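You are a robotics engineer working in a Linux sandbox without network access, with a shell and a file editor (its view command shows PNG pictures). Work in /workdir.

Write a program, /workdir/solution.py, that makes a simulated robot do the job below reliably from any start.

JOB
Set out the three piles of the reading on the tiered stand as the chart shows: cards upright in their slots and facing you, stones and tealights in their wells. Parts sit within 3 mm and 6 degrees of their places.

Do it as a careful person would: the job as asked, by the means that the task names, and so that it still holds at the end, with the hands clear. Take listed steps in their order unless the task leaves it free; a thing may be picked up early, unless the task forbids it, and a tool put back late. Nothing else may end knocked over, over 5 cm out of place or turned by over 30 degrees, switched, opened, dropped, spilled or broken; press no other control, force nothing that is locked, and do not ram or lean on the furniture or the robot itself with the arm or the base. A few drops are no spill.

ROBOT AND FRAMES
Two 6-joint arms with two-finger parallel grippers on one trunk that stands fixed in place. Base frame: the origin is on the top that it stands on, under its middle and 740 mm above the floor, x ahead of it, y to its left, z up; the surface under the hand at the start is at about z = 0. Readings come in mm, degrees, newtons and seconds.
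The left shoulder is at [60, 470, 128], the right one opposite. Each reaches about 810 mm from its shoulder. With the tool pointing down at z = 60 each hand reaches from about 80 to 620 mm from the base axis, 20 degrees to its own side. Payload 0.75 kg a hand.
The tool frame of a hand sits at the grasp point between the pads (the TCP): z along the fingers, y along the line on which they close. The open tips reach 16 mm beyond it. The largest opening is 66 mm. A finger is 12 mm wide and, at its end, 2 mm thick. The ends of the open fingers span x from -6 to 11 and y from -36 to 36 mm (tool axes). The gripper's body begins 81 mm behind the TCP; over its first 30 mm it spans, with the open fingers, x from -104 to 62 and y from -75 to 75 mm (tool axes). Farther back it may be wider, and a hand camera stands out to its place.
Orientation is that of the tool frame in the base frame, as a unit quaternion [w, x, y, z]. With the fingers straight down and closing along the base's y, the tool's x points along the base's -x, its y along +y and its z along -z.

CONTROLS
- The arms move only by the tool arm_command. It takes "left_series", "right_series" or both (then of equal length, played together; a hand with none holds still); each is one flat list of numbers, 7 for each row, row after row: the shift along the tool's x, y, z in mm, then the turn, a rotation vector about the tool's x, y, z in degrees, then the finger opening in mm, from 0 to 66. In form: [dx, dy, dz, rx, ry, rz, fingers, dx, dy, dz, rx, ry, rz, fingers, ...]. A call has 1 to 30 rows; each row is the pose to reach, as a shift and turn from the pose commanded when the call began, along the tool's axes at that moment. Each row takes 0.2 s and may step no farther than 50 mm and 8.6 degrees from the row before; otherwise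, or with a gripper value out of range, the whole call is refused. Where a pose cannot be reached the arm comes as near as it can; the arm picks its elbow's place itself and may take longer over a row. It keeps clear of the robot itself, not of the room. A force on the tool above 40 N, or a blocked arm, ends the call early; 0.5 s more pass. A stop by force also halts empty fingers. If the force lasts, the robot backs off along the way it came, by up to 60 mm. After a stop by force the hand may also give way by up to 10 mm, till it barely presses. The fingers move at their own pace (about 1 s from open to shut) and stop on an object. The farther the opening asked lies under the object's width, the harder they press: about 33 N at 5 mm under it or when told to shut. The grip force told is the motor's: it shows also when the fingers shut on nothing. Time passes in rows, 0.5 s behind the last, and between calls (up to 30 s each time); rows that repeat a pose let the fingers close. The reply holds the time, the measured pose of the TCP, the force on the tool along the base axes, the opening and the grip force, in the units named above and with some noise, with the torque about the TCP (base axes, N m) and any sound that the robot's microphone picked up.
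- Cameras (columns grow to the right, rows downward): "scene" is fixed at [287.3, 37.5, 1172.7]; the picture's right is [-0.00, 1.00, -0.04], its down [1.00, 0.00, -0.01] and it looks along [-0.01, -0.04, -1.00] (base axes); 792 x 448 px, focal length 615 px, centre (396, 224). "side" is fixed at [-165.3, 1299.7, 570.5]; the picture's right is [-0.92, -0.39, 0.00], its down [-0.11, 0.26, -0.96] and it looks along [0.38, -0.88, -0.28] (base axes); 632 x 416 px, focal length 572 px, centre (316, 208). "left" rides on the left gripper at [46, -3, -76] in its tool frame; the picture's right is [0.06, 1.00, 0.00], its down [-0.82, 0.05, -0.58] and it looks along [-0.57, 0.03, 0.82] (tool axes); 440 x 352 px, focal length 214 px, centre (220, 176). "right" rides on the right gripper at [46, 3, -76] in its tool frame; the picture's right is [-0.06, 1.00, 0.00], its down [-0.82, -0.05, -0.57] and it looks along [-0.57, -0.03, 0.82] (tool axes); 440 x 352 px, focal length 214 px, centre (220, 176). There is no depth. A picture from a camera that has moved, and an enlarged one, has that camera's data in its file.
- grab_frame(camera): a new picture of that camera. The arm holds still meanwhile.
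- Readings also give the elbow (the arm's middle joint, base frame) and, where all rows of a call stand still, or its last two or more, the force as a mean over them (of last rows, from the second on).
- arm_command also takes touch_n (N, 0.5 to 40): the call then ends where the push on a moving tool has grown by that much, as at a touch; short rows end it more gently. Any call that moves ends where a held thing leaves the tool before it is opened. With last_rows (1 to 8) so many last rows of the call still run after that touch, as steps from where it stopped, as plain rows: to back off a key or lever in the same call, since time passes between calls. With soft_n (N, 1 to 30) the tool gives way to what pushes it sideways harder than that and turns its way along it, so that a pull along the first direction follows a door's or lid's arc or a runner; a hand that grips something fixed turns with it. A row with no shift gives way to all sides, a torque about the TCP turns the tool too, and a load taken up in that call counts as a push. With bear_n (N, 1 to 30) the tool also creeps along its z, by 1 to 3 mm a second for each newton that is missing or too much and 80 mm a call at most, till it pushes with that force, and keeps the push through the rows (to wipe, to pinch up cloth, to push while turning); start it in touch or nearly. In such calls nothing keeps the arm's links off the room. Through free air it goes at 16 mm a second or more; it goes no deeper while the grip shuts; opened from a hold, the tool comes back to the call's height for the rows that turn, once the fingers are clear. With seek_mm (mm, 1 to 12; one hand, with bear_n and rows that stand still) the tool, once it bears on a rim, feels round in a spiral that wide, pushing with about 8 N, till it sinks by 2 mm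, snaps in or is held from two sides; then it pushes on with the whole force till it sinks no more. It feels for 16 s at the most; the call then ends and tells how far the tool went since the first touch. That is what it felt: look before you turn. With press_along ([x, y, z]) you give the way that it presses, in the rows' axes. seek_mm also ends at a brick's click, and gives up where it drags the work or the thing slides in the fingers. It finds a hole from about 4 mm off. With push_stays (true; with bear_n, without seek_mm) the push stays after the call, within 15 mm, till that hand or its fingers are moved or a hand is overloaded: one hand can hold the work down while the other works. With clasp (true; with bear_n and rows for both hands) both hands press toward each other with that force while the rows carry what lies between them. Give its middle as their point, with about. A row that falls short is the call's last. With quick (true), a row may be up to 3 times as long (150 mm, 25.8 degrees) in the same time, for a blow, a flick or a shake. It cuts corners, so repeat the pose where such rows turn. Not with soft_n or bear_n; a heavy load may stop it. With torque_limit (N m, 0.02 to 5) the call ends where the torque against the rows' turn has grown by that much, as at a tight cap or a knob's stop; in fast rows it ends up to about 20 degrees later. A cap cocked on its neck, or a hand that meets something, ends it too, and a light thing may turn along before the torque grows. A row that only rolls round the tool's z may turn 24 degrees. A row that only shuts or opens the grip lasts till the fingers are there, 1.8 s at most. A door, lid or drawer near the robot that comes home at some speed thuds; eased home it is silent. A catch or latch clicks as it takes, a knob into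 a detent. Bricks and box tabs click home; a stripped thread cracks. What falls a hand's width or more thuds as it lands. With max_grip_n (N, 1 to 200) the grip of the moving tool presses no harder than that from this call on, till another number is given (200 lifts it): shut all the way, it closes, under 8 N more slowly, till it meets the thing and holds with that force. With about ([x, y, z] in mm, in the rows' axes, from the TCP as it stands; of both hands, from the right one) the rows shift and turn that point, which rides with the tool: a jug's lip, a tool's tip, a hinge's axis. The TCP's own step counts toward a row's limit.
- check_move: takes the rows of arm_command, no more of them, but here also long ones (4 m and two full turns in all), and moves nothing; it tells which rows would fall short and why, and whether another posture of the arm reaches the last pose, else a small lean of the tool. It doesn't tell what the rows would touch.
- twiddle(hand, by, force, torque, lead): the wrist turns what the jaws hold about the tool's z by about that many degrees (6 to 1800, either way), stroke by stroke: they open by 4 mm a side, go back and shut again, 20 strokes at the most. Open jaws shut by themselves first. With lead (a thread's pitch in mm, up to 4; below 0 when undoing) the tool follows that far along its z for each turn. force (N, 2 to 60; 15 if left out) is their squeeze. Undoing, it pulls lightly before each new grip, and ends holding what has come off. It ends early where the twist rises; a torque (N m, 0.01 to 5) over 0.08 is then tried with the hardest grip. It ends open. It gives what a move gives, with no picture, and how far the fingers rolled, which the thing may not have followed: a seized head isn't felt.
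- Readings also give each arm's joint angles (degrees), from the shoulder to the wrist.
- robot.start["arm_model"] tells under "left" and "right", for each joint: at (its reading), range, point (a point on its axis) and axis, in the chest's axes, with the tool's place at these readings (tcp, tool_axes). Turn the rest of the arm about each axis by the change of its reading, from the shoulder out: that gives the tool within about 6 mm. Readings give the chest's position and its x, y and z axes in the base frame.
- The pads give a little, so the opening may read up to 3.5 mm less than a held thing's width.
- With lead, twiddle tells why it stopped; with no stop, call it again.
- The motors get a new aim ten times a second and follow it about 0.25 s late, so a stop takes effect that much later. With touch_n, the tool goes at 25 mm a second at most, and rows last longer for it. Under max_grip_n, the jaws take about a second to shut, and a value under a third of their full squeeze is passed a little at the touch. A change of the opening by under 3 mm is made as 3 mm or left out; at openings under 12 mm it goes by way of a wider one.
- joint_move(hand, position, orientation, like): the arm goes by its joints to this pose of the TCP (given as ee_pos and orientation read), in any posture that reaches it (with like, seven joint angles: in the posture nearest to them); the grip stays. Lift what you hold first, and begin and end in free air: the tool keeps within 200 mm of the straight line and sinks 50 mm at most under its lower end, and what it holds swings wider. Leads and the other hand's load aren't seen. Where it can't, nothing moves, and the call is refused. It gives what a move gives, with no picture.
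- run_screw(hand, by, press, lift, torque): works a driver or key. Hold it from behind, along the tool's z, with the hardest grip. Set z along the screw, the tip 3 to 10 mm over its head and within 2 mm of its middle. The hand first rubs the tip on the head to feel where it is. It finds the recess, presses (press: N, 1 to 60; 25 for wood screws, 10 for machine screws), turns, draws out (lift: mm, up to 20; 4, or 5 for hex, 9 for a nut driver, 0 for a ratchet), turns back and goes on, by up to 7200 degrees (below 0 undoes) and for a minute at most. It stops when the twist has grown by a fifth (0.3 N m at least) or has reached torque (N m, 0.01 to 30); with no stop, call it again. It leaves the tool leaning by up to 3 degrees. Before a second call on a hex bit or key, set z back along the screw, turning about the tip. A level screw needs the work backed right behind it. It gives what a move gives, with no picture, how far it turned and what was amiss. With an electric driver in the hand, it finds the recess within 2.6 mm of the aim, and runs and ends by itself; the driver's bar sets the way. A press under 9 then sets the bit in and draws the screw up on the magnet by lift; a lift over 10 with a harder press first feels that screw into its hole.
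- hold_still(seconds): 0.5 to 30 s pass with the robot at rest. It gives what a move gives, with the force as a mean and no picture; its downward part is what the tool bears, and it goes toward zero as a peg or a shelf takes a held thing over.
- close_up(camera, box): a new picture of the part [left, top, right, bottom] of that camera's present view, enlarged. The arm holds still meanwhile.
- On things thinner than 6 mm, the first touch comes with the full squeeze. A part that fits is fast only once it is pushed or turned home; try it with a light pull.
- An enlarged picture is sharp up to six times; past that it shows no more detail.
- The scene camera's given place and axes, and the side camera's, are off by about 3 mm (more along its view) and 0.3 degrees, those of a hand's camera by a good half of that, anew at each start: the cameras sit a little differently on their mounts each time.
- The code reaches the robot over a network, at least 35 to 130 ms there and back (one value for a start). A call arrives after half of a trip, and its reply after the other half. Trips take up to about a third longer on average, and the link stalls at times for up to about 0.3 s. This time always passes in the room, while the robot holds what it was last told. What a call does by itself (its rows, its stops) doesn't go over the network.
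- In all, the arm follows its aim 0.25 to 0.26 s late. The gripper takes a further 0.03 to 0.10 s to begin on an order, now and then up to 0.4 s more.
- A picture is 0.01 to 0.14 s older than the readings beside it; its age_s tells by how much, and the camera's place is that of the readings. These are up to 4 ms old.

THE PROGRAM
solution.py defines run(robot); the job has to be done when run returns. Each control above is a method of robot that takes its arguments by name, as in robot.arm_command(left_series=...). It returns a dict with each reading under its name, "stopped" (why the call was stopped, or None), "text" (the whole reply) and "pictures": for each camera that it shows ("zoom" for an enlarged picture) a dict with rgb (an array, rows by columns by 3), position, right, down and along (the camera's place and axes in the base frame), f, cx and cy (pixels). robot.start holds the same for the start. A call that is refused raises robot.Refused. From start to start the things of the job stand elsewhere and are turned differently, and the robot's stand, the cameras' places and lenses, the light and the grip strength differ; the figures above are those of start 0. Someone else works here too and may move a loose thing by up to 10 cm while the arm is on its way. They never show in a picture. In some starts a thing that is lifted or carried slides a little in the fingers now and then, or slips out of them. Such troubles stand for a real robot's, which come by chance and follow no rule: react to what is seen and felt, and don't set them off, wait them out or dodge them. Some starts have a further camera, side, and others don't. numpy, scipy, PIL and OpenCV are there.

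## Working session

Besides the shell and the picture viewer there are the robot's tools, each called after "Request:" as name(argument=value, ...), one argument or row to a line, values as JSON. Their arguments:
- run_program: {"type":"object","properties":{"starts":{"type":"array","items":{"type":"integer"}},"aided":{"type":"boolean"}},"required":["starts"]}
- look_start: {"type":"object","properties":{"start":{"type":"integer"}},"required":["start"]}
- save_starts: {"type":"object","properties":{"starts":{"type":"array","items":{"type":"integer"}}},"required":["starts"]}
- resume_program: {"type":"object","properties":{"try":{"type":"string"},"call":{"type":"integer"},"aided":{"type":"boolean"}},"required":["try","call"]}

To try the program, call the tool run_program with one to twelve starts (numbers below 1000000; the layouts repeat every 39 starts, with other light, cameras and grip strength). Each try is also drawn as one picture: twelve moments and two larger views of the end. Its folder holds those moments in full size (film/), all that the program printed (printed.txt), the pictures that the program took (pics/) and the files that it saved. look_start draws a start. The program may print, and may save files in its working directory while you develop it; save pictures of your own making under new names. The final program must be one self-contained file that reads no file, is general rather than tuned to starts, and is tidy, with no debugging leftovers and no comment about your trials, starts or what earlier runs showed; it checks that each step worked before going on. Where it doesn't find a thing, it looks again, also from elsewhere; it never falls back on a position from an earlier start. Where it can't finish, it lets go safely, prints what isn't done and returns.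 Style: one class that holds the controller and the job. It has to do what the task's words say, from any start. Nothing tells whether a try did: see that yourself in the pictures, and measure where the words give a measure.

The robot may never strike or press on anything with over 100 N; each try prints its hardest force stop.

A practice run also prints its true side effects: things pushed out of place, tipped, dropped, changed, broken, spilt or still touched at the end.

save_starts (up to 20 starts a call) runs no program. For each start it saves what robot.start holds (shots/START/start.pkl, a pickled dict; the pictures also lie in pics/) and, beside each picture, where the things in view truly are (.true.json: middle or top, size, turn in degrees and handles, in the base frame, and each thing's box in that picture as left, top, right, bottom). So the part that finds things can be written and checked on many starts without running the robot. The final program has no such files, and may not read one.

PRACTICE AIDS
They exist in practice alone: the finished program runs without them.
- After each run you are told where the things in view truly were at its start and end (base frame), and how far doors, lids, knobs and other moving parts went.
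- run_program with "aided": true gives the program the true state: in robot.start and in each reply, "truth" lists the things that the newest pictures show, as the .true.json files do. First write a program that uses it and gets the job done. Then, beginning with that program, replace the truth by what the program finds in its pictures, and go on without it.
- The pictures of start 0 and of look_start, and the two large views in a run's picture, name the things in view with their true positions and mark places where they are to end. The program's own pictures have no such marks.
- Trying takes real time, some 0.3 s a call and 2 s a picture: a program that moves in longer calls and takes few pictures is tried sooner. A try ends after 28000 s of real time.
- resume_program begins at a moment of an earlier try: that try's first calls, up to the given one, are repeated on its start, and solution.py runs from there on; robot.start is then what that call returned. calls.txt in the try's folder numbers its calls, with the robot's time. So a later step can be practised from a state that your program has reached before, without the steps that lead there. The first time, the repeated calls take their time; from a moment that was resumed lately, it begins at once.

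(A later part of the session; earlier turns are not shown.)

```bash
cd /workdir; cat src/d_motion.py; cat src/g_job.py
```

```text
# --------------------------------------------------------------------------
# The controller and the job

# What is unknown about an arm, and by how much: joint offsets, shoulder place,
# camera mount (shift, turn) and how the joints give under their load.
UNKNOWNS = np.r_[1.5, 1.5, 1.5, 3, 3, 3, 8, 8, 4, 1.5, 1.5, 1.5, 0.2, 0.2, 0.2,
                 0.01, 0.35, 0.3, 0.2, 0.2, 0.01]
# Lines of sight of a hand's camera, in tool axes: over the open fingers, and between them.
SIGHTS = unit([(-0.16, 0.0, 1.0), (-0.36, 0.0, 1.0)])
# Seen from aslant, a card seems this much nearer along its width than it is.
SIDE_VIEW_BIAS = 0.8
# Rough mm of hand travel for a degree of each joint.
TRAVEL = np.array([8.0, 8.0, 6.0, 4.0, 4.0, 3.0])
# Handling: the middle of the pads in the tool's frame, where they take a thing,
# how far the fingers open beyond it, and how high it is lifted.
PAD, FINGERTIP = np.array([1.0, 0.0, 8.0]), 16.0
GRIP_HEIGHT = {"card": CARD_HEIGHT - 14, "stone": 21.0, "tealight": 15.0}
OPEN_WIDTHS = {"card": 16.0, "stone": 44.0, "tealight": 54.0}
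LET_GO_WIDTHS = {"card": 18.0, "stone": 40.0, "tealight": 50.0}
PICK_RISE, PUT_RISE = 45.0, 28.0
# Where else to try, ahead and to the left, when a thing comes down on the rim of its place.
SEARCH = [(0, 0), (0, 0), (2, 0), (-2, 0), (0, 2.5), (0, -2.5), (2, 3), (-2, -3), (2, -3), (-2, 3),
          (3.5, 0), (-3.5, 0)]
# The most tilt that a thing shows when it sits in its place.
SEATED_TILTS = {"card": 1.3, "stone": 9.0, "tealight": 4.5}
# Seconds within which a card that is not quite plumb sinks into a plain lean.
SETTLING_TIME = 210.0
# What it costs, in the planner's units, to set a thing down on the way.
STOPOVER_COST = 7.0


class Reading:
    """Drives both arms and lays out the reading."""

    def __init__(self, robot):
        self.robot = robot
        self.arms = [self.new_arm(name, side) for name, side in (("left", 1), ("right", -1))]
        self.stand = self.mat = self.chart = self.scene_pose = None
        self.things, self.racks, self.greys = [], [], {}
        self.surveyed = False
        self.random = np.random.default_rng(0)
        self.take(robot.start)
        for arm in self.arms:
            arm.mount = invert(arm.read) @ given_pose(robot.start["pictures"][arm.name])
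            arm.asked = min(max(arm.width, 0.0), WIDEST)

    def new_arm(self, name, side):
        start = self.robot.start
        shoulder = np.add(start["chest position"], start["arm_model"][name]["point"][1])
        return Record(name=name, side=side, base=shoulder, shoulder=shoulder, held=None,
                      error=np.zeros(len(UNKNOWNS)), sightings=[], command=None,
                      goal=None, lean=np.zeros(6), adrift=True)

    def other(self, arm):
        return self.arms[arm is self.arms[0]]

    # ---- readings

    def take(self, reply):
        """Keep the readings of a reply."""
        self.time = reply["t"]
        for arm in self.arms:
            if arm.name + "_ee_pos" in reply:
                w, x, y, z = reply[arm.name + "_orientation"]
                arm.read = frame(reply[arm.name + "_ee_pos"],
                                 Rotation.from_quat([x, y, z, w]).as_matrix())
                arm.joints = reply[arm.name + "_joint angles"]
                arm.width, arm.squeeze = reply[arm.name + "_width"], reply[arm.name + "_grip_force"]
            self.correct(arm)
        return reply

    def correct(self, arm):
        """Work out an arm's true angles and tool pose from its readings."""
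        arm.read_q = inverse(arm.base, arm.read)
        arm.shoulder = arm.base + arm.error[6:9]
        arm.q = arm.read_q + self.offsets(arm.error, arm.read_q)
        arm.tool = forward(arm.shoulder, arm.q)

    @staticmethod
    def offsets(error, q):
        return error[:6] + error[15:] * joint_loads(q)

    def camera_pose(self, arm, error, read_q):
        tool = forward(arm.base + error[6:9], read_q + self.offsets(error, read_q))
        return tool @ nudged(arm.mount, error[9:15])

    # ---- the room

    def hand_balls(self, arm, width=None):
        balls = gripper_balls(arm.width if width is None else width, 6.0)
        if arm.held is None:
            return balls
        load = thing_balls(arm.held.kind)
        return np.vstack([balls, np.c_[place(invert(arm.grip), load[:, :3]), load[:, 3]]])

    def balls_now(self, arm):
        return arm_balls(arm.shoulder, arm.q[None], self.hand_balls(arm))[0]

    def furniture(self):
        """The solids that block a view."""
        solids = stand_solids(self.stand) if self.stand is not None else []
        if self.chart is not None:
            half = CHART_WIDTH / 2 + 2
            solids.append(solid(self.chart, (0, -half, -12), (12, half, CHART_HEIGHT + 2)))
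        return solids + [solid(rack, (-10, -57, -10), (10, 57, RACK_DEPTH)) for rack in self.racks]

    def loose(self, skip=()):
        carried = [arm.held for arm in self.arms]
        return [thing_solid(thing.kind, thing.pose,
                            0.0 if thing.exact or thing.kind == "card" else 5.0)
                for thing in self.things
                if thing.pose is not None and not any(thing is s for s in (*skip, *carried))]

    def blockers(self, skip=()):
        return self.furniture() + self.loose(skip)

    def ground(self):
        """The table and the mat on it."""
        solids = [solid(frame(), (-400, -900, -99), (900, 900, 0))]
        if self.mat is not None:
            solids.append(solid(self.mat, (MAT_FRONT, -MAT_HALF_WIDTH, -9),
                                (MAT_BACK, MAT_HALF_WIDTH, MAT_TOP)))
        return solids

    def obstacles(self, skip=()):
        world = frame()
        solids = [solid(world, (-52, -52, 0), (52, 52, 1200), True),
                  solid(world, (-400, -52, 0), (0, 52, 1200)),
                  solid(world, (725, -900, 0), (900, 900, 1200)),
                  solid(world, (-400, -900, 0), (900, -620, 1200)),
                  solid(world, (-400, 790, 0), (900, 900, 1200))]
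        solids += [solid(frame(arm.shoulder * [1, 1, 0]), (-r, -r, 0), (r, r, top), True)
                   for arm in self.arms for r, top in ((112, 22), (62, 170))]
        return solids + self.ground() + self.blockers(skip) + self.unexplored(skip)

    def unexplored(self, wanted):
        """Room that counts as filled: the table's far ends, unless a wanted thing lies
        there, and wherever the chart and the cards may be while they are not yet found."""
        solids = []
        if self.chart is None:
            solids.append(solid(frame((490, 0, 0), turn(1, 25.0)), (0, -420, 0), (99, 420, 320)))
        if not self.surveyed:
            return solids + [solid(frame(), (150, -560, 0), (520, 560, 160))]
        for side in (-1, 1):
            end = solid(self.mat @ frame((160, side * 660, 0)), (-160, -140, 0), (160, 140, 72))
            spots = [[(*thing.pose[:3, 3], 30)] for thing in wanted if thing.pose is not None]
            if not spots or clearance(np.array(spots), [end]).min() > 0:
                solids.append(end)
        return solids

    def gaps(self, arm, q, hand_balls, solids):
        """An arm's clearance from the solids and the other arm, at each row of angles."""
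        balls = arm_balls(arm.shoulder, np.atleast_2d(q), hand_balls)
        return np.minimum(clearance(balls[:, :-3], solids),
                          ball_clearance(balls, self.balls_now(self.other(arm))) - 8)

    # ---- moving

    def anchor(self, arm, rise=0.0):
        """Make the commanded pose known by naming one outright."""
        arm.adrift = False
        self.assume_command(arm)
        for lift in (rise, 0.0):
            pose = shifted(arm.command, lift * UP)
            x, y, z, w = Rotation.from_matrix(pose[:3, :3]).as_quat().tolist()
            try:
                self.take(self.robot.joint_move(hand=arm.name, position=pose[:3, 3].tolist(),
                                                orientation=[w, x, y, z], like=arm.joints))
            except self.robot.Refused:
                continue
            arm.command, arm.goal = pose, arm.q
            return

    def assume_command(self, arm):
        arm.command = forward(arm.base, arm.read_q - droop(arm.q))
        arm.goal, arm.lean = arm.q, np.zeros(6)

    def send(self, arm, poses, widths=None):
        """Command some poses in one call."""
        rows = [[*difference(arm.command, pose), width]
                for pose, width in zip(poses, widths or [arm.asked] * len(poses))]
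        reply = self.take(self.robot.arm_command(
            **{arm.name + "_series": np.round(rows, 4).ravel().tolist()}))
        arm.command = poses[-1]
        if reply["stopped"]:
            for each in self.arms:
                self.assume_command(each)
                each.adrift = True
            raise Trouble(f"the {arm.name} arm was {reply['stopped']}")

    def play(self, arm, path, width=None):
        """Run through rows of true angles, leading each joint by its droop and friction."""
        if arm.adrift:
            self.anchor(arm)
        arm.asked = arm.asked if width is None else float(width)
        poses = [arm.command]
        for q in path:
            arm.lean = np.clip(0.5 * arm.lean + (q - arm.goal) / 0.08, -1, 1)
            arm.goal = q
            pose = forward(arm.base, q - self.offsets(arm.error, q - arm.error[:6]) - droop(q)
                           + friction(q) * arm.lean)
            step = difference(poses[-1], pose)
            parts = int(max(np.linalg.norm(step[:3]) / 49, np.linalg.norm(step[3:]) / 8.4)) + 1
            poses += [nudged(poses[-1], step * i / parts) for i in range(1, parts)] + [pose]
        for first in range(1, len(poses), 30):
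            self.send(arm, poses[first:first + 30])

    @staticmethod
    def eased(length, pace):
        """Shares of a way for each row, starting and ending slowly."""
        rows = int(np.ceil(np.pi / 2 * length / pace)) + 1
        return (1 - np.cos(np.pi * np.arange(1, rows + 1) / rows)) / 2

    def route(self, arm, target, width, margin=14.0):
        """Way points in joint space that keep clear of everything."""
        hand, solids = self.hand_balls(arm, max(width, arm.width)), self.obstacles()
        ends = np.array([arm.q, target])
        nodes = [ends]
        tools = forward(arm.shoulder, ends)
        nodes += [inverse(arm.shoulder, shifted(tools, rise * UP)) for rise in (35, 80, 140)]
        blend = self.random.uniform(-0.1, 1.1, (90, 1))
        nodes.append(ends[0] + blend * (ends[1] - ends[0]) + [0, -12, 0, 0, 0, 0]
                     + self.random.normal(size=(90, 6)) * [12, 14, 18, 10, 10, 10])
        nodes = np.vstack(nodes)
        usable = in_range(nodes) & (self.gaps(arm, nodes, hand, solids) > margin)
        usable[:2] = True
        nodes = nodes[usable]
        end_gaps = self.gaps(arm, ends, hand, solids)
        lengths = np.linalg.norm((nodes[:, None] - nodes) * TRAVEL, axis=-1)
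        costs, checked = lengths + 120, np.zeros(lengths.shape, bool)
        for _ in range(250):
            _, before = dijkstra(costs, indices=1, return_predecessors=True)
            if before[0] < 0:
                break
            way = [0]
            while way[-1] != 1:
                way.append(before[way[-1]])
            for i, j in zip(way, way[1:]):
                if checked[i, j]:
                    continue
                q = np.linspace(nodes[i], nodes[j], int(lengths[i, j] / 14) + 2)
                away = np.linalg.norm((q[:, None] - ends) * TRAVEL, axis=-1)
                wanted = np.minimum(margin, (end_gaps - 2 + 0.1 * away).min(1))
                if (self.gaps(arm, q, hand, solids) < wanted).any():
                    costs[i, j] = costs[j, i] = 0
                    break
                checked[i, j] = checked[j, i] = True
            else:
                return nodes[way]
        if margin > 8:
            return self.route(arm, target, width, margin - 3)
        raise Trouble(f"the {arm.name} arm finds no free way")

    def travel(self, arm, target, width=None):
        """Go through free air to these joint angles."""
        width = arm.asked if width is None else width
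        way, path = self.route(arm, target, width), []
        for a, b in zip(way, way[1:]):
            poses = forward(arm.shoulder, np.linspace(a, b, 6))
            steps = np.array([difference(*pair) for pair in zip(poses, poses[1:])])
            length = max(np.linalg.norm(steps[:, :3], axis=1).sum(),
                         5.5 * np.linalg.norm(steps[:, 3:], axis=1).sum())
            path += list(a + self.eased(length, 44)[:, None] * (b - a))
        self.play(arm, path, width)
        if np.linalg.norm((arm.q - target) * TRAVEL) > 12:
            self.anchor(arm)
            self.play(arm, np.linspace(arm.q, target, 4)[1:])

    def line(self, arm, start, end, pace):
        """Rows of joint angles for a straight way between two tool poses."""
        step = difference(start, end)
        length = max(np.linalg.norm(step[:3]), 3 * np.linalg.norm(step[3:]))
        return inverse(arm.shoulder, np.array([nudged(start, share * step)
                                               for share in self.eased(length, pace)]))

    def glide(self, arm, pose, pace=14.0, width=None):
        """Go straight to a tool pose."""
        self.play(arm, self.line(arm, forward(arm.shoulder, arm.goal), pose, pace), width)

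    def shift(self, arm, step, aside=0.0):
        """Go straight on by a step from where the tool is, keeping its trim."""
        path = self.line(arm, arm.tool, shifted(arm.tool, step), 5.0)
        self.play(arm, path + arm.goal - arm.q + aside)

    @staticmethod
    def wrist_step(arm, pose, point, within):
        """A step of the joints that brings a point of the tool's frame plumb over where it is
        in that tool pose, or None if it is there.  The big joints stick and jump, so this is
        left to the wrist."""
        def misses(q):
            tool = forward(arm.shoulder, q)
            return np.r_[(place(tool, point) - place(pose, point))[:2] / within,
                         rotation_vector(tool[:3, :3] @ pose[:3, :3].T)[2] / 1.2]

        miss = misses(arm.q)
        if np.linalg.norm(miss) < 1:
            return None
        slopes = np.transpose([misses(arm.q + d) - miss for d in 0.01 * np.eye(6)[3:]]) / 0.01
        step = np.linalg.solve(slopes.T @ slopes + 0.05 * np.eye(3), -slopes.T @ miss)
        return np.r_[0, 0, 0, np.clip(0.7 * step, -2, 2)]

    def trim(self, arm, pose, point, within=0.8):
        """Bring a point of the tool's frame plumb over where it is in that tool pose."""
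        arm.goal = np.r_[arm.q[:3], arm.goal[3:]]
        for attempt in range(5):
            step = self.wrist_step(arm, pose, point, within * (1 + 0.15 * attempt))
            if step is None:
                break
            self.play(arm, [arm.goal + step])

    def set_fingers(self, arm, *widths):
        """Move the fingers to each of these openings in turn."""
        if arm.adrift:
            self.anchor(arm)
        arm.asked = widths[-1]
        self.send(arm, [arm.command] * (len(widths) + 1), [*widths, arm.asked])

    def relax(self, arm):
        """Stop pressing on whatever the hand touches."""
        arm.goal, arm.lean = arm.q, np.zeros(6)
        self.play(arm, [arm.goal])

    def park(self, arm):
        rest = np.array([-8.0 * arm.side, -28, 105, 0, 100, -8.0 * arm.side])
        if np.abs(arm.q - rest).max() > 6:
            self.travel(arm, rest)


    # ---- the job

    def in_place(self, thing):
        """Whether a thing has been seen to sit in its slot or well.  These centre what is
        down in them, and what rests on their rims is higher or tilted."""
        if thing.pose is None or not thing.exact:
            return False
        miss = difference(thing.goal.pose, thing.pose)
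        return (np.linalg.norm(miss[:2]) < 6.5 and abs(miss[2]) < 5
                and angle_between(thing.pose[:3, 2], UP) < SEATED_TILTS[thing.kind])

    def locate(self, thing):
        """Make sure that a thing's exact pose is known."""
        if thing.kind == "card":
            if thing.pose is None:
                raise Trouble(f"{thing.name} is not to be seen")
            if not thing.exact:
                arm = self.nearest_arm(thing.pose)
                self.park(self.other(arm))
                self.measure_card(arm, thing)
            return
        if thing.pose is None:
            for arm in self.arms:
                self.park(arm)
            self.find_parts()
        if thing.pose is None:
            thing.false_leads.clear()
            raise Trouble(f"{thing.name} is not to be seen")
        if not thing.exact:
            self.measure_part(thing)

    def nearest_arm(self, pose):
        return min(self.arms, key=lambda arm: np.linalg.norm(arm.shoulder - pose[:3, 3]))

    def carry(self, thing, leg):
        """Take a thing along one leg; if it will not go there, set it down elsewhere."""
        arm = leg.arm
        try:
            self.pick(arm, thing, leg.grip)
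            stops = sorted(self.stopovers(thing),
                           key=lambda stop: np.linalg.norm((stop.pose - leg.target.pose)[:3, 3]))
            for target in (leg.target, leg.target, *stops):
                try:
                    return self.put(arm, target)
                except Trouble as trouble:
                    if arm.held is None or not self.holding(arm):
                        raise
                    print(trouble)
        finally:
            self.free_hand(arm)

    def free_hand(self, arm):
        """After a mishap, open an empty hand and draw it back."""
        if arm.adrift:
            self.anchor(arm)
        if arm.held is not None:
            thing, arm.held = arm.held, None
            thing.exact = False
            self.stage("lost", arm, thing)
            self.set_fingers(arm, OPEN_WIDTHS[thing.kind])
            self.glide(arm, shifted(arm.tool, PICK_RISE * UP))

    def bring(self, thing):
        """Bring a thing to its place, leg by leg, and see that it sits there."""
        for _ in range(6):
            unseen = thing.pose is None
            try:
                self.locate(thing)
                thing.done = thing.plumb and self.in_place(thing)
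                leg = None if thing.done or not self.vacant(thing, thing.goal) else self.plan(thing)
                self.stage("plan", leg, thing)
                if leg is None:
                    return
                self.carry(thing, leg)
            except Trouble as trouble:
                print(trouble)
                if unseen and thing.pose is None:
                    return

    def in_turn(self):
        """What is left to do: the parts first, then the cards, the longest reach first."""
        def rank(thing):
            if thing.pose is None:
                return 2, 0
            if thing.kind != "card":
                return 0, thing.pose[0, 3]
            return 1, -np.linalg.norm((self.nearest_arm(thing.pose).shoulder
                                       - thing.goal.pose[:3, 3])[:2])

        return sorted((thing for thing in self.things if not thing.done), key=rank)

    def inspect(self):
        """Look once more at all that has been set down, when it has had time to settle."""
        for arm in self.arms:
            self.park(arm)
        self.follow_stand()
        placed = sorted((thing for thing in self.things if thing.done),
                        key=lambda thing: (thing.kind == "card", thing.let_go))
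        for thing in placed:
            thing.exact = False
        for thing in placed:
            while thing.kind == "card" and self.time < thing.let_go + SETTLING_TIME:
                self.take(self.robot.hold_still(seconds=30))
            try:
                self.locate(thing)
            except Trouble as trouble:
                print(trouble)
            thing.done = self.in_place(thing)
            self.stage("plan", None, thing)

    def lay_out(self):
        try:
            self.survey()
            for _ in range(4):
                for thing in self.in_turn():
                    self.bring(thing)
                self.inspect()
                if not self.in_turn():
                    break
        except (Trouble, self.robot.Refused) as trouble:
            print(f"Giving up: {trouble}")
        for arm in self.arms:
            try:
                self.park(arm)
            except (Trouble, self.robot.Refused) as trouble:
                print(trouble)
        left = [thing.name for thing in self.in_turn()] if self.things else ["the whole reading"]
        print("Not done: " + ", ".join(left) if left else "The reading is set out.")


def run(robot):
    Reading(robot).lay_out()
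```

```bash
cd /workdir; cat src/e_look.py
```

```text
    # ---- looking

    def view(self, picture, arm):
        pose = self.camera_pose(arm, arm.error, arm.read_q) if arm else self.scene_pose
        balls = [arm_balls(a.shoulder, a.q[None], gripper_balls(a.width))[0] for a in self.arms]
        view = make_view(picture, given_pose(picture) if pose is None else pose, np.vstack(balls))
        view.camera = arm.name if arm else "scene"
        return view

    def look(self, arm=None):
        """A picture from an arm's camera, or else from the scene camera."""
        camera = arm.name if arm else "scene"
        return self.view(self.robot.grab_frame(camera=camera)["pictures"][camera], arm)

    def zoom(self, arm, points, most=6.0):
        """An enlarged picture of the part of a camera's view that holds these points."""
        camera = arm.name if arm else "scene"
        whole = self.view(self.robot.start["pictures"][camera], arm)
        pixels = np.clip(project(whole, np.asarray(points, float)), 0, whole.size)
        scale = np.clip((np.ptp(pixels, axis=0) / whole.size).max(), 1 / most, 1)
        size = np.ceil(scale * whole.size / 2) * 2
        corner = np.clip((pixels.min(0) + pixels.max(0) - size) // 2, 0, whole.size - size)
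        box = np.r_[corner, corner + size].astype(int).tolist()
        view = self.view(self.robot.close_up(camera=camera, box=box)["pictures"]["zoom"], arm)
        view.zoom = view.f / whole.f
        return view

    def vantage(self, arm, points, wishes, distances, yaws=range(-180, 180, 30), skip=()):
        """Joint angles from which the camera has these points in plain view, or None.

        wishes are directions to look in and distances how far off, the best first.
        """
        points = np.atleast_2d(points)
        rank, distance, yaw, aim = [a.ravel() for a in np.meshgrid(
            range(len(wishes)), np.array(distances, float), yaws, range(len(SIGHTS)))]
        sight = unit(wishes)[rank]
        axes = pointing_down(yaw)
        axes = swing((axes @ SIGHTS[aim, :, None])[..., 0], sight) @ axes
        eyes = (points.min(0) + points.max(0)) / 2 - distance[:, None] * sight
        tools = frame(eyes - axes @ arm.mount[:3, 3], axes)
        q = inverse(arm.shoulder, tools)
        cost = (np.minimum(0.4 * rank, 0.8 + 0.1 * rank) + np.abs(distance - distances[0]) / 80
                + np.linalg.norm((q - arm.q) * TRAVEL, axis=1) / 700 + 0.3 * aim
                + np.maximum(0, 45 - q[:, 2]) / 30)
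        usable = np.flatnonzero(in_range(q))
        if len(usable):
            gaps = self.gaps(arm, q[usable], self.hand_balls(arm, WIDEST), self.obstacles())
            usable = usable[gaps > 16]
        view = self.view(self.robot.start["pictures"][arm.name], arm)
        blockers, others = self.blockers(skip), self.balls_now(self.other(arm))
        own, best = gripper_balls(WIDEST), (np.inf, None)
        for i in usable[np.argsort(cost[usable])]:
            if cost[i] > best[0]:
                break
            view.pose = tools[i] @ arm.mount
            view.balls = np.vstack([others, np.c_[place(tools[i], own[:, :3]), own[:, 3]]])
            missed = 1 - (seen(view, points, blockers) & in_picture(view, points, 12)).mean()
            if missed < 0.7 and cost[i] + 12 * missed < best[0]:
                best = cost[i] + 12 * missed, q[i]
        return best[1]

    def face(self, arm, points, wishes, distances, **options):
        """Bring an arm's camera to where it sees these points; False if there is no way."""
        q = self.vantage(arm, points, wishes, distances, **options)
        if q is not None:
            self.travel(arm, q, WIDEST)
        return q is not None

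    def ahead(self, *directions):
        """Directions of the stand's frame, in the base frame."""
        return np.array(directions, float) @ self.stand[:3, :3].T

    # ---- calibration

    def steady(self, view, doubt=0.25, also=()):
        """Correct a view's camera pose by what it shows of the stand."""
        fit = resect(view, moved_edges(self.stand, stand_edges()), self.blockers() + list(also),
                     doubt)
        self.fitted("stand", view, None, fit)
        if fit.count >= 12 and fit.share > 0.45:
            view.pose = fit.pose
        return fit

    def sight_stand(self, arm):
        """Find the stand in the arm's picture and refine what is known of the arm."""
        view = self.look(arm)
        fit = self.steady(view, (7.5, 3, 3, 1.5, 1)[min(len(arm.sightings), 4)])
        if fit.count < 50 or fit.share < 0.5:
            return None
        slack = np.diag(np.square([0.2] * 3 + [0.05] * 3))
        spread = np.linalg.inv(fit.information / 2 + 1e-6 * np.eye(6)) + slack
        arm.sightings.append(Record(read_q=arm.read_q, pose=fit.pose,
                                    weight=np.linalg.cholesky(np.linalg.inv(spread)).T))

        def misses(error):
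            parts = [s.weight @ difference(s.pose, self.camera_pose(arm, error, s.read_q))
                     for s in arm.sightings]
            return np.concatenate([part / (1 + part @ part / 40) ** 0.25 for part in parts]
                                  + [error / UNKNOWNS])

        before = arm.q
        arm.error = least_squares(misses, arm.error, x_scale=UNKNOWNS, max_nfev=25).x
        self.correct(arm)
        arm.goal = arm.goal + arm.q - before
        return view

    def calibrate(self, arm):
        """Look at the stand from many postures, to learn where the arm truly is."""
        side, views = arm.side, []
        forth, across = self.ahead((1, 0, 0), (0, -side, 0))
        postures = [((-10, 60), 0.2 * across, 330, 0), ((0, 110), 0.1 * across, 270, -80),
                    ((0, 110), 0.3 * across, 270, 80), ((0, -60), 0.9 * across, 280, 90),
                    ((0, -20), 0.6 * across, 260, -90), ((0, 60), 0.7 * forth, 270, 0),
                    ((-30, 130), -0.3 * forth, 260, -30), ((-20, -90), 1.3 * across, 260, -90)]
        for attempt in range(2):
            for (x, y), slant, distance, yaw in postures:
                wishes = [slant + more * across - UP for more in (0, 0.2, 0.45, 0.8)]
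                if self.face(arm, place(self.stand, (x, side * y, 70)), wishes,
                             distance + 25 * attempt + np.array([0, 30, 60]), yaws=[side * yaw]):
                    views.append(self.sight_stand(arm))
            views = [view for view in views if view is not None]
            if len(views) >= 6:
                break
        if len(views) < 4:
            raise Trouble(f"the {arm.name} camera cannot make out the stand")
        self.learn_grey(views)

    def learn_grey(self, views):
        """Take a camera's colour cast from the grey mat."""
        points = plan_grid(np.arange(-108, 150, 8.0), np.arange(-280, 280, 8.0), MAT_TOP)
        points, solids = place(self.stand, points.reshape(-1, 3)), stand_solids(self.stand)
        points = points[clearance(np.c_[points, np.full(len(points), 6.0)][:, None], solids) > 0]
        self.greys[views[0].camera] = hue(np.vstack(
            [colours_at(view, points)[seen(view, points, solids)] for view in views]))

    # ---- the survey

    def survey(self):
        """Find the stand and the chart, read the chart, and find the cards and parts."""
        for arm in self.arms:
            self.anchor(arm, 30.0)
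        for arm in self.arms:
            self.park(arm)
            self.set_fingers(arm, 0.0)
            arm.idle_squeeze = arm.squeeze
            self.set_fingers(arm, WIDEST)
        self.find_furniture()
        for arm in self.arms:
            self.calibrate(arm)
            if not self.things:
                self.read_chart(arm)
            if self.things:
                self.find_cards(arm, arm.side, 0)
            self.park(arm)
        if not self.things:
            raise Trouble("the chart cannot be read")
        for attempt in range(4):
            for arm in self.arms:
                if self.missing(cards=True):
                    self.find_cards(arm, arm.side if attempt < 3 else -arm.side, attempt)
                    self.park(arm)
        self.surveyed = True
        self.find_parts()

    def missing(self, cards):
        return [thing for thing in self.things
                if thing.pose is None and (thing.kind == "card") == cards]

    def find_furniture(self):
        for attempt in range(3):
            view = self.look()
            stand, fit = find_stand(view)
            view.pose = stand @ invert(fit.pose) @ view.pose
            chart = find_chart(view, stand)
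            if fit.share > 0.55 and chart.share > 0.5:
                self.stand = self.mat = stand
                self.chart, self.scene_pose = chart.pose, view.pose
                self.learn_grey([view])
                closer = self.fit_stand()
                if closer is not None:
                    self.scene_pose = stand @ invert(closer) @ view.pose
                return
            for arm in self.arms:
                self.travel(arm, arm.q + [6 * arm.side, -8, 0, 0, 0, 0])
        raise Trouble("the stand or the chart is not to be seen")

    def fit_stand(self):
        """The stand's pose in an enlarged picture from the scene camera, or None."""
        view = self.zoom(None, place(self.stand, box_corners((0, 0, 50), (112, 192, 0))))
        fit = fit_edges([view], stand_edges(), self.stand, (6, 6, 0.01, 0.01, 0.01, 2),
                        view.zoom * np.array([4, 3, 2, 2]), self.blockers(), 0.7 * view.zoom ** 0.5)
        self.fitted("scene", view, None, fit)
        return fit.pose if fit.count > 120 and fit.share > 0.45 else None

    def follow_stand(self):
        """The stand is loose: see where it is now, with its places and what sits in them."""
        pose = self.fit_stand()
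        if pose is None:
            pose, fit = find_stand(self.look())
            if fit.share < 0.6 or fit.count < 150:
                return
        move = pose @ invert(self.stand)
        for thing in self.things:
            thing.goal.pose = move @ thing.goal.pose
            if thing.pose is not None and self.on_stand(thing.pose[:3, 3]):
                thing.pose = move @ thing.pose
        self.stand = pose

    def read_chart(self, arm):
        """Learn from the chart which card and which parts go where."""
        faces, spots = {}, {}
        for attempt in range(3):
            for piles in ((0, 1, 2),) if attempt == 0 else ((0,), (1,), (2,)):
                if all((step, pile) in faces and (kind, pile) in spots
                       for pile in piles for step in range(3) for kind in WELLS):
                    continue
                ys = [CHART_COLUMNS[pile] + y for pile in piles for y in (24, -24)]
                points = place(self.chart, [(-2, y - 45 * (z < 50), z) for y in ys
                                            for z in (25, 60, 160, 260)])
                wishes = self.ahead(*[(1, -arm.side * k, -0.6 - 0.3 * attempt)
                                      for k in (0.2, 0.4, 0.6, 0.9)])
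                if not self.face(arm, points, wishes, (380, 430, 480, 330)):
                    continue
                fit = fit_edges([self.look(arm)], chart_edges(), self.chart, (9, 9, 6, 1, 1, 2),
                                (12, 8, 6, 4, 3, 2), tolerance=1.0)
                if fit.share > 0.55:
                    self.chart = fit.pose
                    self.read_piles(arm, piles, faces, spots)
        if len(faces) < 9 or len(spots) < 6:
            return
        self.things = [Record(kind="card", name=f"the {STEP_NAMES[step]} card of pile {pile + 1}",
                              face=face, edges=face_edges(face), goal=self.slot(step, pile))
                       for (step, pile), face in faces.items()]
        for kind in WELLS:
            names = [key for key in PART_COLOURS if key[1] == kind]
            unlike = [[np.linalg.norm(spots[kind, pile] - PART_COLOURS[key]) for key in names]
                      for pile in range(3)]
            self.things += [Record(kind=kind, colour=names[i][0], goal=self.well(kind, pile),
                                   name=f"the {names[i][0]} {kind} of pile {pile + 1}")
                            for pile, i in zip(*linear_sum_assignment(unlike))]
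        for thing in self.things:
            vars(thing).update(pose=None, exact=False, done=False, plumb=True, let_go=0.0,
                               false_leads=[])

    def read_piles(self, arm, piles, faces, spots):
        """Add the pictures of some piles' cards and the colours of their parts."""
        views = [self.zoom(arm, place(self.chart, box_corners((0, CHART_COLUMNS[pile] - 22, z),
                                                              (0, 50, half))))
                 for pile in piles for z, half in ((72, 53), (191, 69))]
        fit = fit_chart(views, self.chart)
        for view, pile in product(views, piles if fit.share > 0.6 else ()):
            for step in range(3):
                points = thumbnail_points(fit.pose, step, pile)
                if seen(view, points[::14, ::12].reshape(-1, 3)).all():
                    faces.setdefault((step, pile), sample(view.rgb, project(view, points)))
            for kind, (across, up) in CHART_SPOTS.items():
                y = CHART_COLUMNS[pile]
                ring = place(fit.pose, turn(0, np.arange(0, 360, 30))[:, :, 1] * 6
                             + (0, y + across, up))
                paper = place(fit.pose, [(0, y - 29 + k, up) for k in (-2, 0, 2)])
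                if seen(view, np.vstack([ring, paper])).all():
                    spots[kind, pile] = hue(colours_at(view, ring)) - hue(colours_at(view, paper))

    def find_cards(self, arm, side, attempt):
        """Look for the missing cards in the holders on one side of the stand."""
        middle = self.stand @ frame(((35, -30, 90, 35)[attempt], side * 345, 0))
        points = place(middle, box_corners((0, 0, 135), (115, 55, 18)))
        slants = (0.3, 0.5, 0, -0.3, 0.8) if side == arm.side else (1.0, 1.3, 1.6)
        wishes = self.ahead(*[(1, side * k, -1.3) for k in slants])
        if not self.face(arm, points, wishes, (330, 370, 290, 410, 460)):
            return
        view, cards = self.zoom(arm, points, 1.3), self.missing(cards=True)
        found = find_faces(view, [card.face for card in cards], middle)
        for (score, pose), card in sorted(zip(found, cards), key=lambda pair: -pair[0][0]):
            others = [other.pose for other in self.things if other.pose is not None]
            if score > 0.72 and all(np.linalg.norm((other - pose)[:3, 3] * [1, 0.2, 1]) > 14
                                    for other in others):
                card.pose = pose
        poses = [None if card.pose is None else
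                 self.fit_card(view, card, card.pose, (5, 5, 0.5, 0.2, 0.7, 3), 4) for card in cards]
        for card, pose in zip(cards, poses):
            card.pose, card.exact = pose, pose is not None
            if card.exact:
                self.racks.append(frame(pose[:3, 3], turn(2, heading(pose))))

    def fit_card(self, view, card, pose, spread, reach=8, leans=(0,)):
        """The pose of a card in a view, or None; it is within about spread of this pose."""
        solids, fits = self.blockers([card]), []
        depth = (middle_of("card", pose) - view.pose[:3, 3]) @ view.pose[:3, 2]
        for lean in leans:
            start = nudged(pose, [0, 0, 0, 0, lean, 0])
            _, shift = best_shift(view, moved_edges(start, card.edges), solids, reach)
            fits.append(fit_edges([view], card.edges, pose, spread, (5, 4, 3, 2, 2), solids, 0.9,
                                  start=shifted(start, view.pose[:3, :2] @ shift * depth / view.f)))
        fit = max(fits, key=lambda fit: fit.count)
        self.fitted("card", view, card, fit)
        return fit.pose if fit.share > 0.5 and fit.count >= 20 else None

    def fitted(self, *what):
        pass

    def see_card(self, arm, card):
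        """Measure how a card stands where it was last known, from where the arm's camera is."""
        view = self.look(arm)
        seat, slack = frame(card.pose[:3, 3], turn(2, heading(card.pose))), 3.0
        for step, pile in product(range(3), range(3)):
            slot = self.slot(step, pile).pose
            if np.linalg.norm((seat - slot)[:2, 3]) < 10:
                seat, slack = slot, 0.5
        pose = self.fit_card(view, card, seat, (3, 4, 4, 3, 4, 2), 8, (-4.5, 0, 4.5))
        if pose is not None and abs(pose[2, 3] - seat[2, 3]) < 6 and abs(pose[2, 1]) < 0.04:
            pose = self.fit_card(view, card, seat, (slack, 1.5, 0.5, 0.1, 4, 0.7), 6,
                                 [difference(seat, pose)[4]])
        card.exact = pose is not None
        card.pose = pose if card.exact else card.pose

    def measure_card(self, arm, card):
        """Look at the head of a standing card from close by."""
        points = place(card.pose, [(-3, y, z) for y in (-40, 0, 40) for z in (95, 118, 140)])
        for downs, distances in (((1.4, 2.0, 1.0), (210, 250, 300)), ((0.8, 1.1), (280, 330, 240))):
            wishes = self.ahead(*[(1, -arm.side * across, -down) for down in downs
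                                  for across in (0, 0.5, -0.5, 1.0)])
            if self.face(arm, points, wishes, distances, skip=[card]):
                self.see_card(arm, card)
            if card.exact:
                return
        raise Trouble(f"{card.name} is not where it was")

    # ---- finding the stones and the tealights

    def classify(self, view):
        if not hasattr(view, "classes"):
            covers = [place(card.pose, box_corners((0, 0, 80), (3, 52, 66)))
                      for card in self.things if card.kind == "card" and card.pose is not None]
            covers.append(place(self.chart, box_corners((0, 0, 162), (1, 214, 144))))
            view.classes = colour_classes(view, self.greys[view.camera], covers)

    def blobs(self, view, part):
        self.classify(view)
        return [blob for blob in find_blobs(view, part, self.ground() + stand_solids(self.stand))
                if all(np.linalg.norm(blob.point - lead) > 20 for lead in part.false_leads)]

    def spot_parts(self, view):
        """Give a rough place to each part that is missing or has been moved."""
        for part in self.things:
            if part.kind == "card" or any(part is arm.held for arm in self.arms):
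                continue
            blobs = self.blobs(view, part)
            if part.pose is not None:
                middle = middle_of(part.kind, part.pose)
                if any(np.linalg.norm(project(view, middle) - blob.pixel) * np.linalg.norm(
                        middle - view.pose[:3, 3]) / view.f < 12 for blob in blobs):
                    continue
                gone = seen(view, box_corners(middle + 6 * UP, 6), self.blockers([part])).all()
                blobs = [blob for blob in blobs if gone and blob.flaw < 0.8
                         and np.linalg.norm(blob.point - middle) < 150]
            if blobs and blobs[0].flaw < 1.2:
                part.pose = pose_about(part.kind, blobs[0].point)
                part.exact = part.done = False

    def find_parts(self):
        """Look over the table, from above and then by hand, till no part is missing."""
        self.spot_parts(self.look())
        tour = [(190, 120), (60, 245), (220, 320), (-130, 200), (60, 470), (-150, 30), (170, -20),
                (-60, 450)]
        for (x, y), arm in product(tour, self.arms):
            if not self.missing(cards=False):
                break
            self.park(self.other(arm))
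            wishes = self.ahead(*[(a, -arm.side * b, -1) for a, b in
                                  ((0, 0), (0.25, 0), (0, 0.3), (0.3, 0.4), (0.5, 0), (0, 0.8))])
            if self.face(arm, place(self.stand, box_corners((x, arm.side * y, 20), (60, 60, 0))),
                         wishes, (330, 290, 380)):
                self.spot_parts(self.look(arm))

    def close_views(self, arm, part):
        """Two enlarged views of a part and its neighbours, from well apart."""
        views = []
        for _ in range(3):
            middle = middle_of(part.kind, part.pose)
            wishes = [-UP] + [slant * axes[:, 0] - UP for slant in (0.35, 0.7, 1.1)
                              for axes in turn(2, np.arange(0, 360, 45))]
            wishes = [wish for wish in wishes
                      if all(angle_between(wish, middle - view.pose[:3, 3]) > 30 for view in views)]
            if len(views) == 2 or not self.face(arm, box_corners(middle + 4 * UP, 9), wishes,
                                                (200, 240, 290), skip=[part]):
                break
            view = self.zoom(arm, box_corners(middle, (50, 50, 10)), 2.3)
            if self.on_stand(middle):
                self.steady(view, 0.4)
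            self.spot_parts(view)
            if self.blob_at(view, part, part.pose) is None:
                self.spot_parts(self.look(arm))
            else:
                views.append(view)
        return views

    def blob_at(self, view, part, pose):
        """The blob in a view that stands for a part at about this pose."""
        middle = middle_of(part.kind, pose)
        pixel, size = project(view, middle), np.linalg.norm(middle - view.pose[:3, 3]) / view.f
        return next((blob for blob in self.blobs(view, part)
                     if np.linalg.norm(blob.pixel - pixel) * size < 25), None)

    def measure_part(self, part):
        """Find a part's exact pose from close by, and its neighbours' too."""
        middle = middle_of(part.kind, part.pose)
        for arm in sorted(self.arms, key=lambda arm: np.linalg.norm(arm.shoulder - middle)):
            self.park(self.other(arm))
            views = self.close_views(arm, part)
            for other in self.things:
                if other.kind != "card" and other.pose is not None and (
                        other is part or not other.exact):
                    blobs = [self.blob_at(view, other, other.pose) for view in views]
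                    blobs = [blob for blob in blobs if blob is not None]
                    if len(blobs) == 2 or (blobs and other is part):
                        fit = fit_part(other.kind, blobs, self.blockers([other]))
                        self.fitted("part", blobs[0].view, other, fit)
                        least = 0.55 if other is part else 0.8
                        if fit.share > least and fit.count >= 48 * least * len(blobs):
                            other.pose, other.exact = self.settled(other, fit.pose, blobs), True
            if part.exact:
                return
            if views:
                part.false_leads.append(middle_of(part.kind, part.pose))
                break
        part.pose = None
        raise Trouble(f"{part.name} is not where it seemed to be")

    def settled(self, part, pose, blobs):
        """A measured pose, set true on the table or the mat where it nearly is."""
        middle, axis = middle_of(part.kind, pose), pose[:3, 2]
        if self.on_stand(middle):
            return pose
        if angle_between(axis, UP) < 8:
            axis, height = UP, HALF_SIZES[part.kind][2]
        elif part.kind == "stone" and abs(axis[2]) < 0.1:
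            axis, height = axis * [1, 1, 0], HALF_SIZES[part.kind][0]
        else:
            return pose
        x, y, z = place(invert(self.mat), middle)
        inside = min(x - MAT_FRONT, MAT_BACK - x, MAT_HALF_WIDTH - abs(y))
        level = MAT_TOP * (inside + z - height > MAT_TOP / 2)
        if z - height > level + 6:
            return pose
        resting = pose_about(part.kind, np.r_[middle[:2], level + height], axis)
        upward = np.abs(resting[2, :3])
        return fit_outline(part.kind, [blob.view for blob in blobs], resting,
                           np.r_[6 * (1 - upward), 4 * upward] + 0.02, self.blockers([part]),
                           4.5, 0.25).pose

    def on_stand(self, point):
        x, y, _ = place(invert(self.stand), point)
        return STAND_FRONT < x < STAND_BACK and abs(y) < STAND_HALF_WIDTH
```

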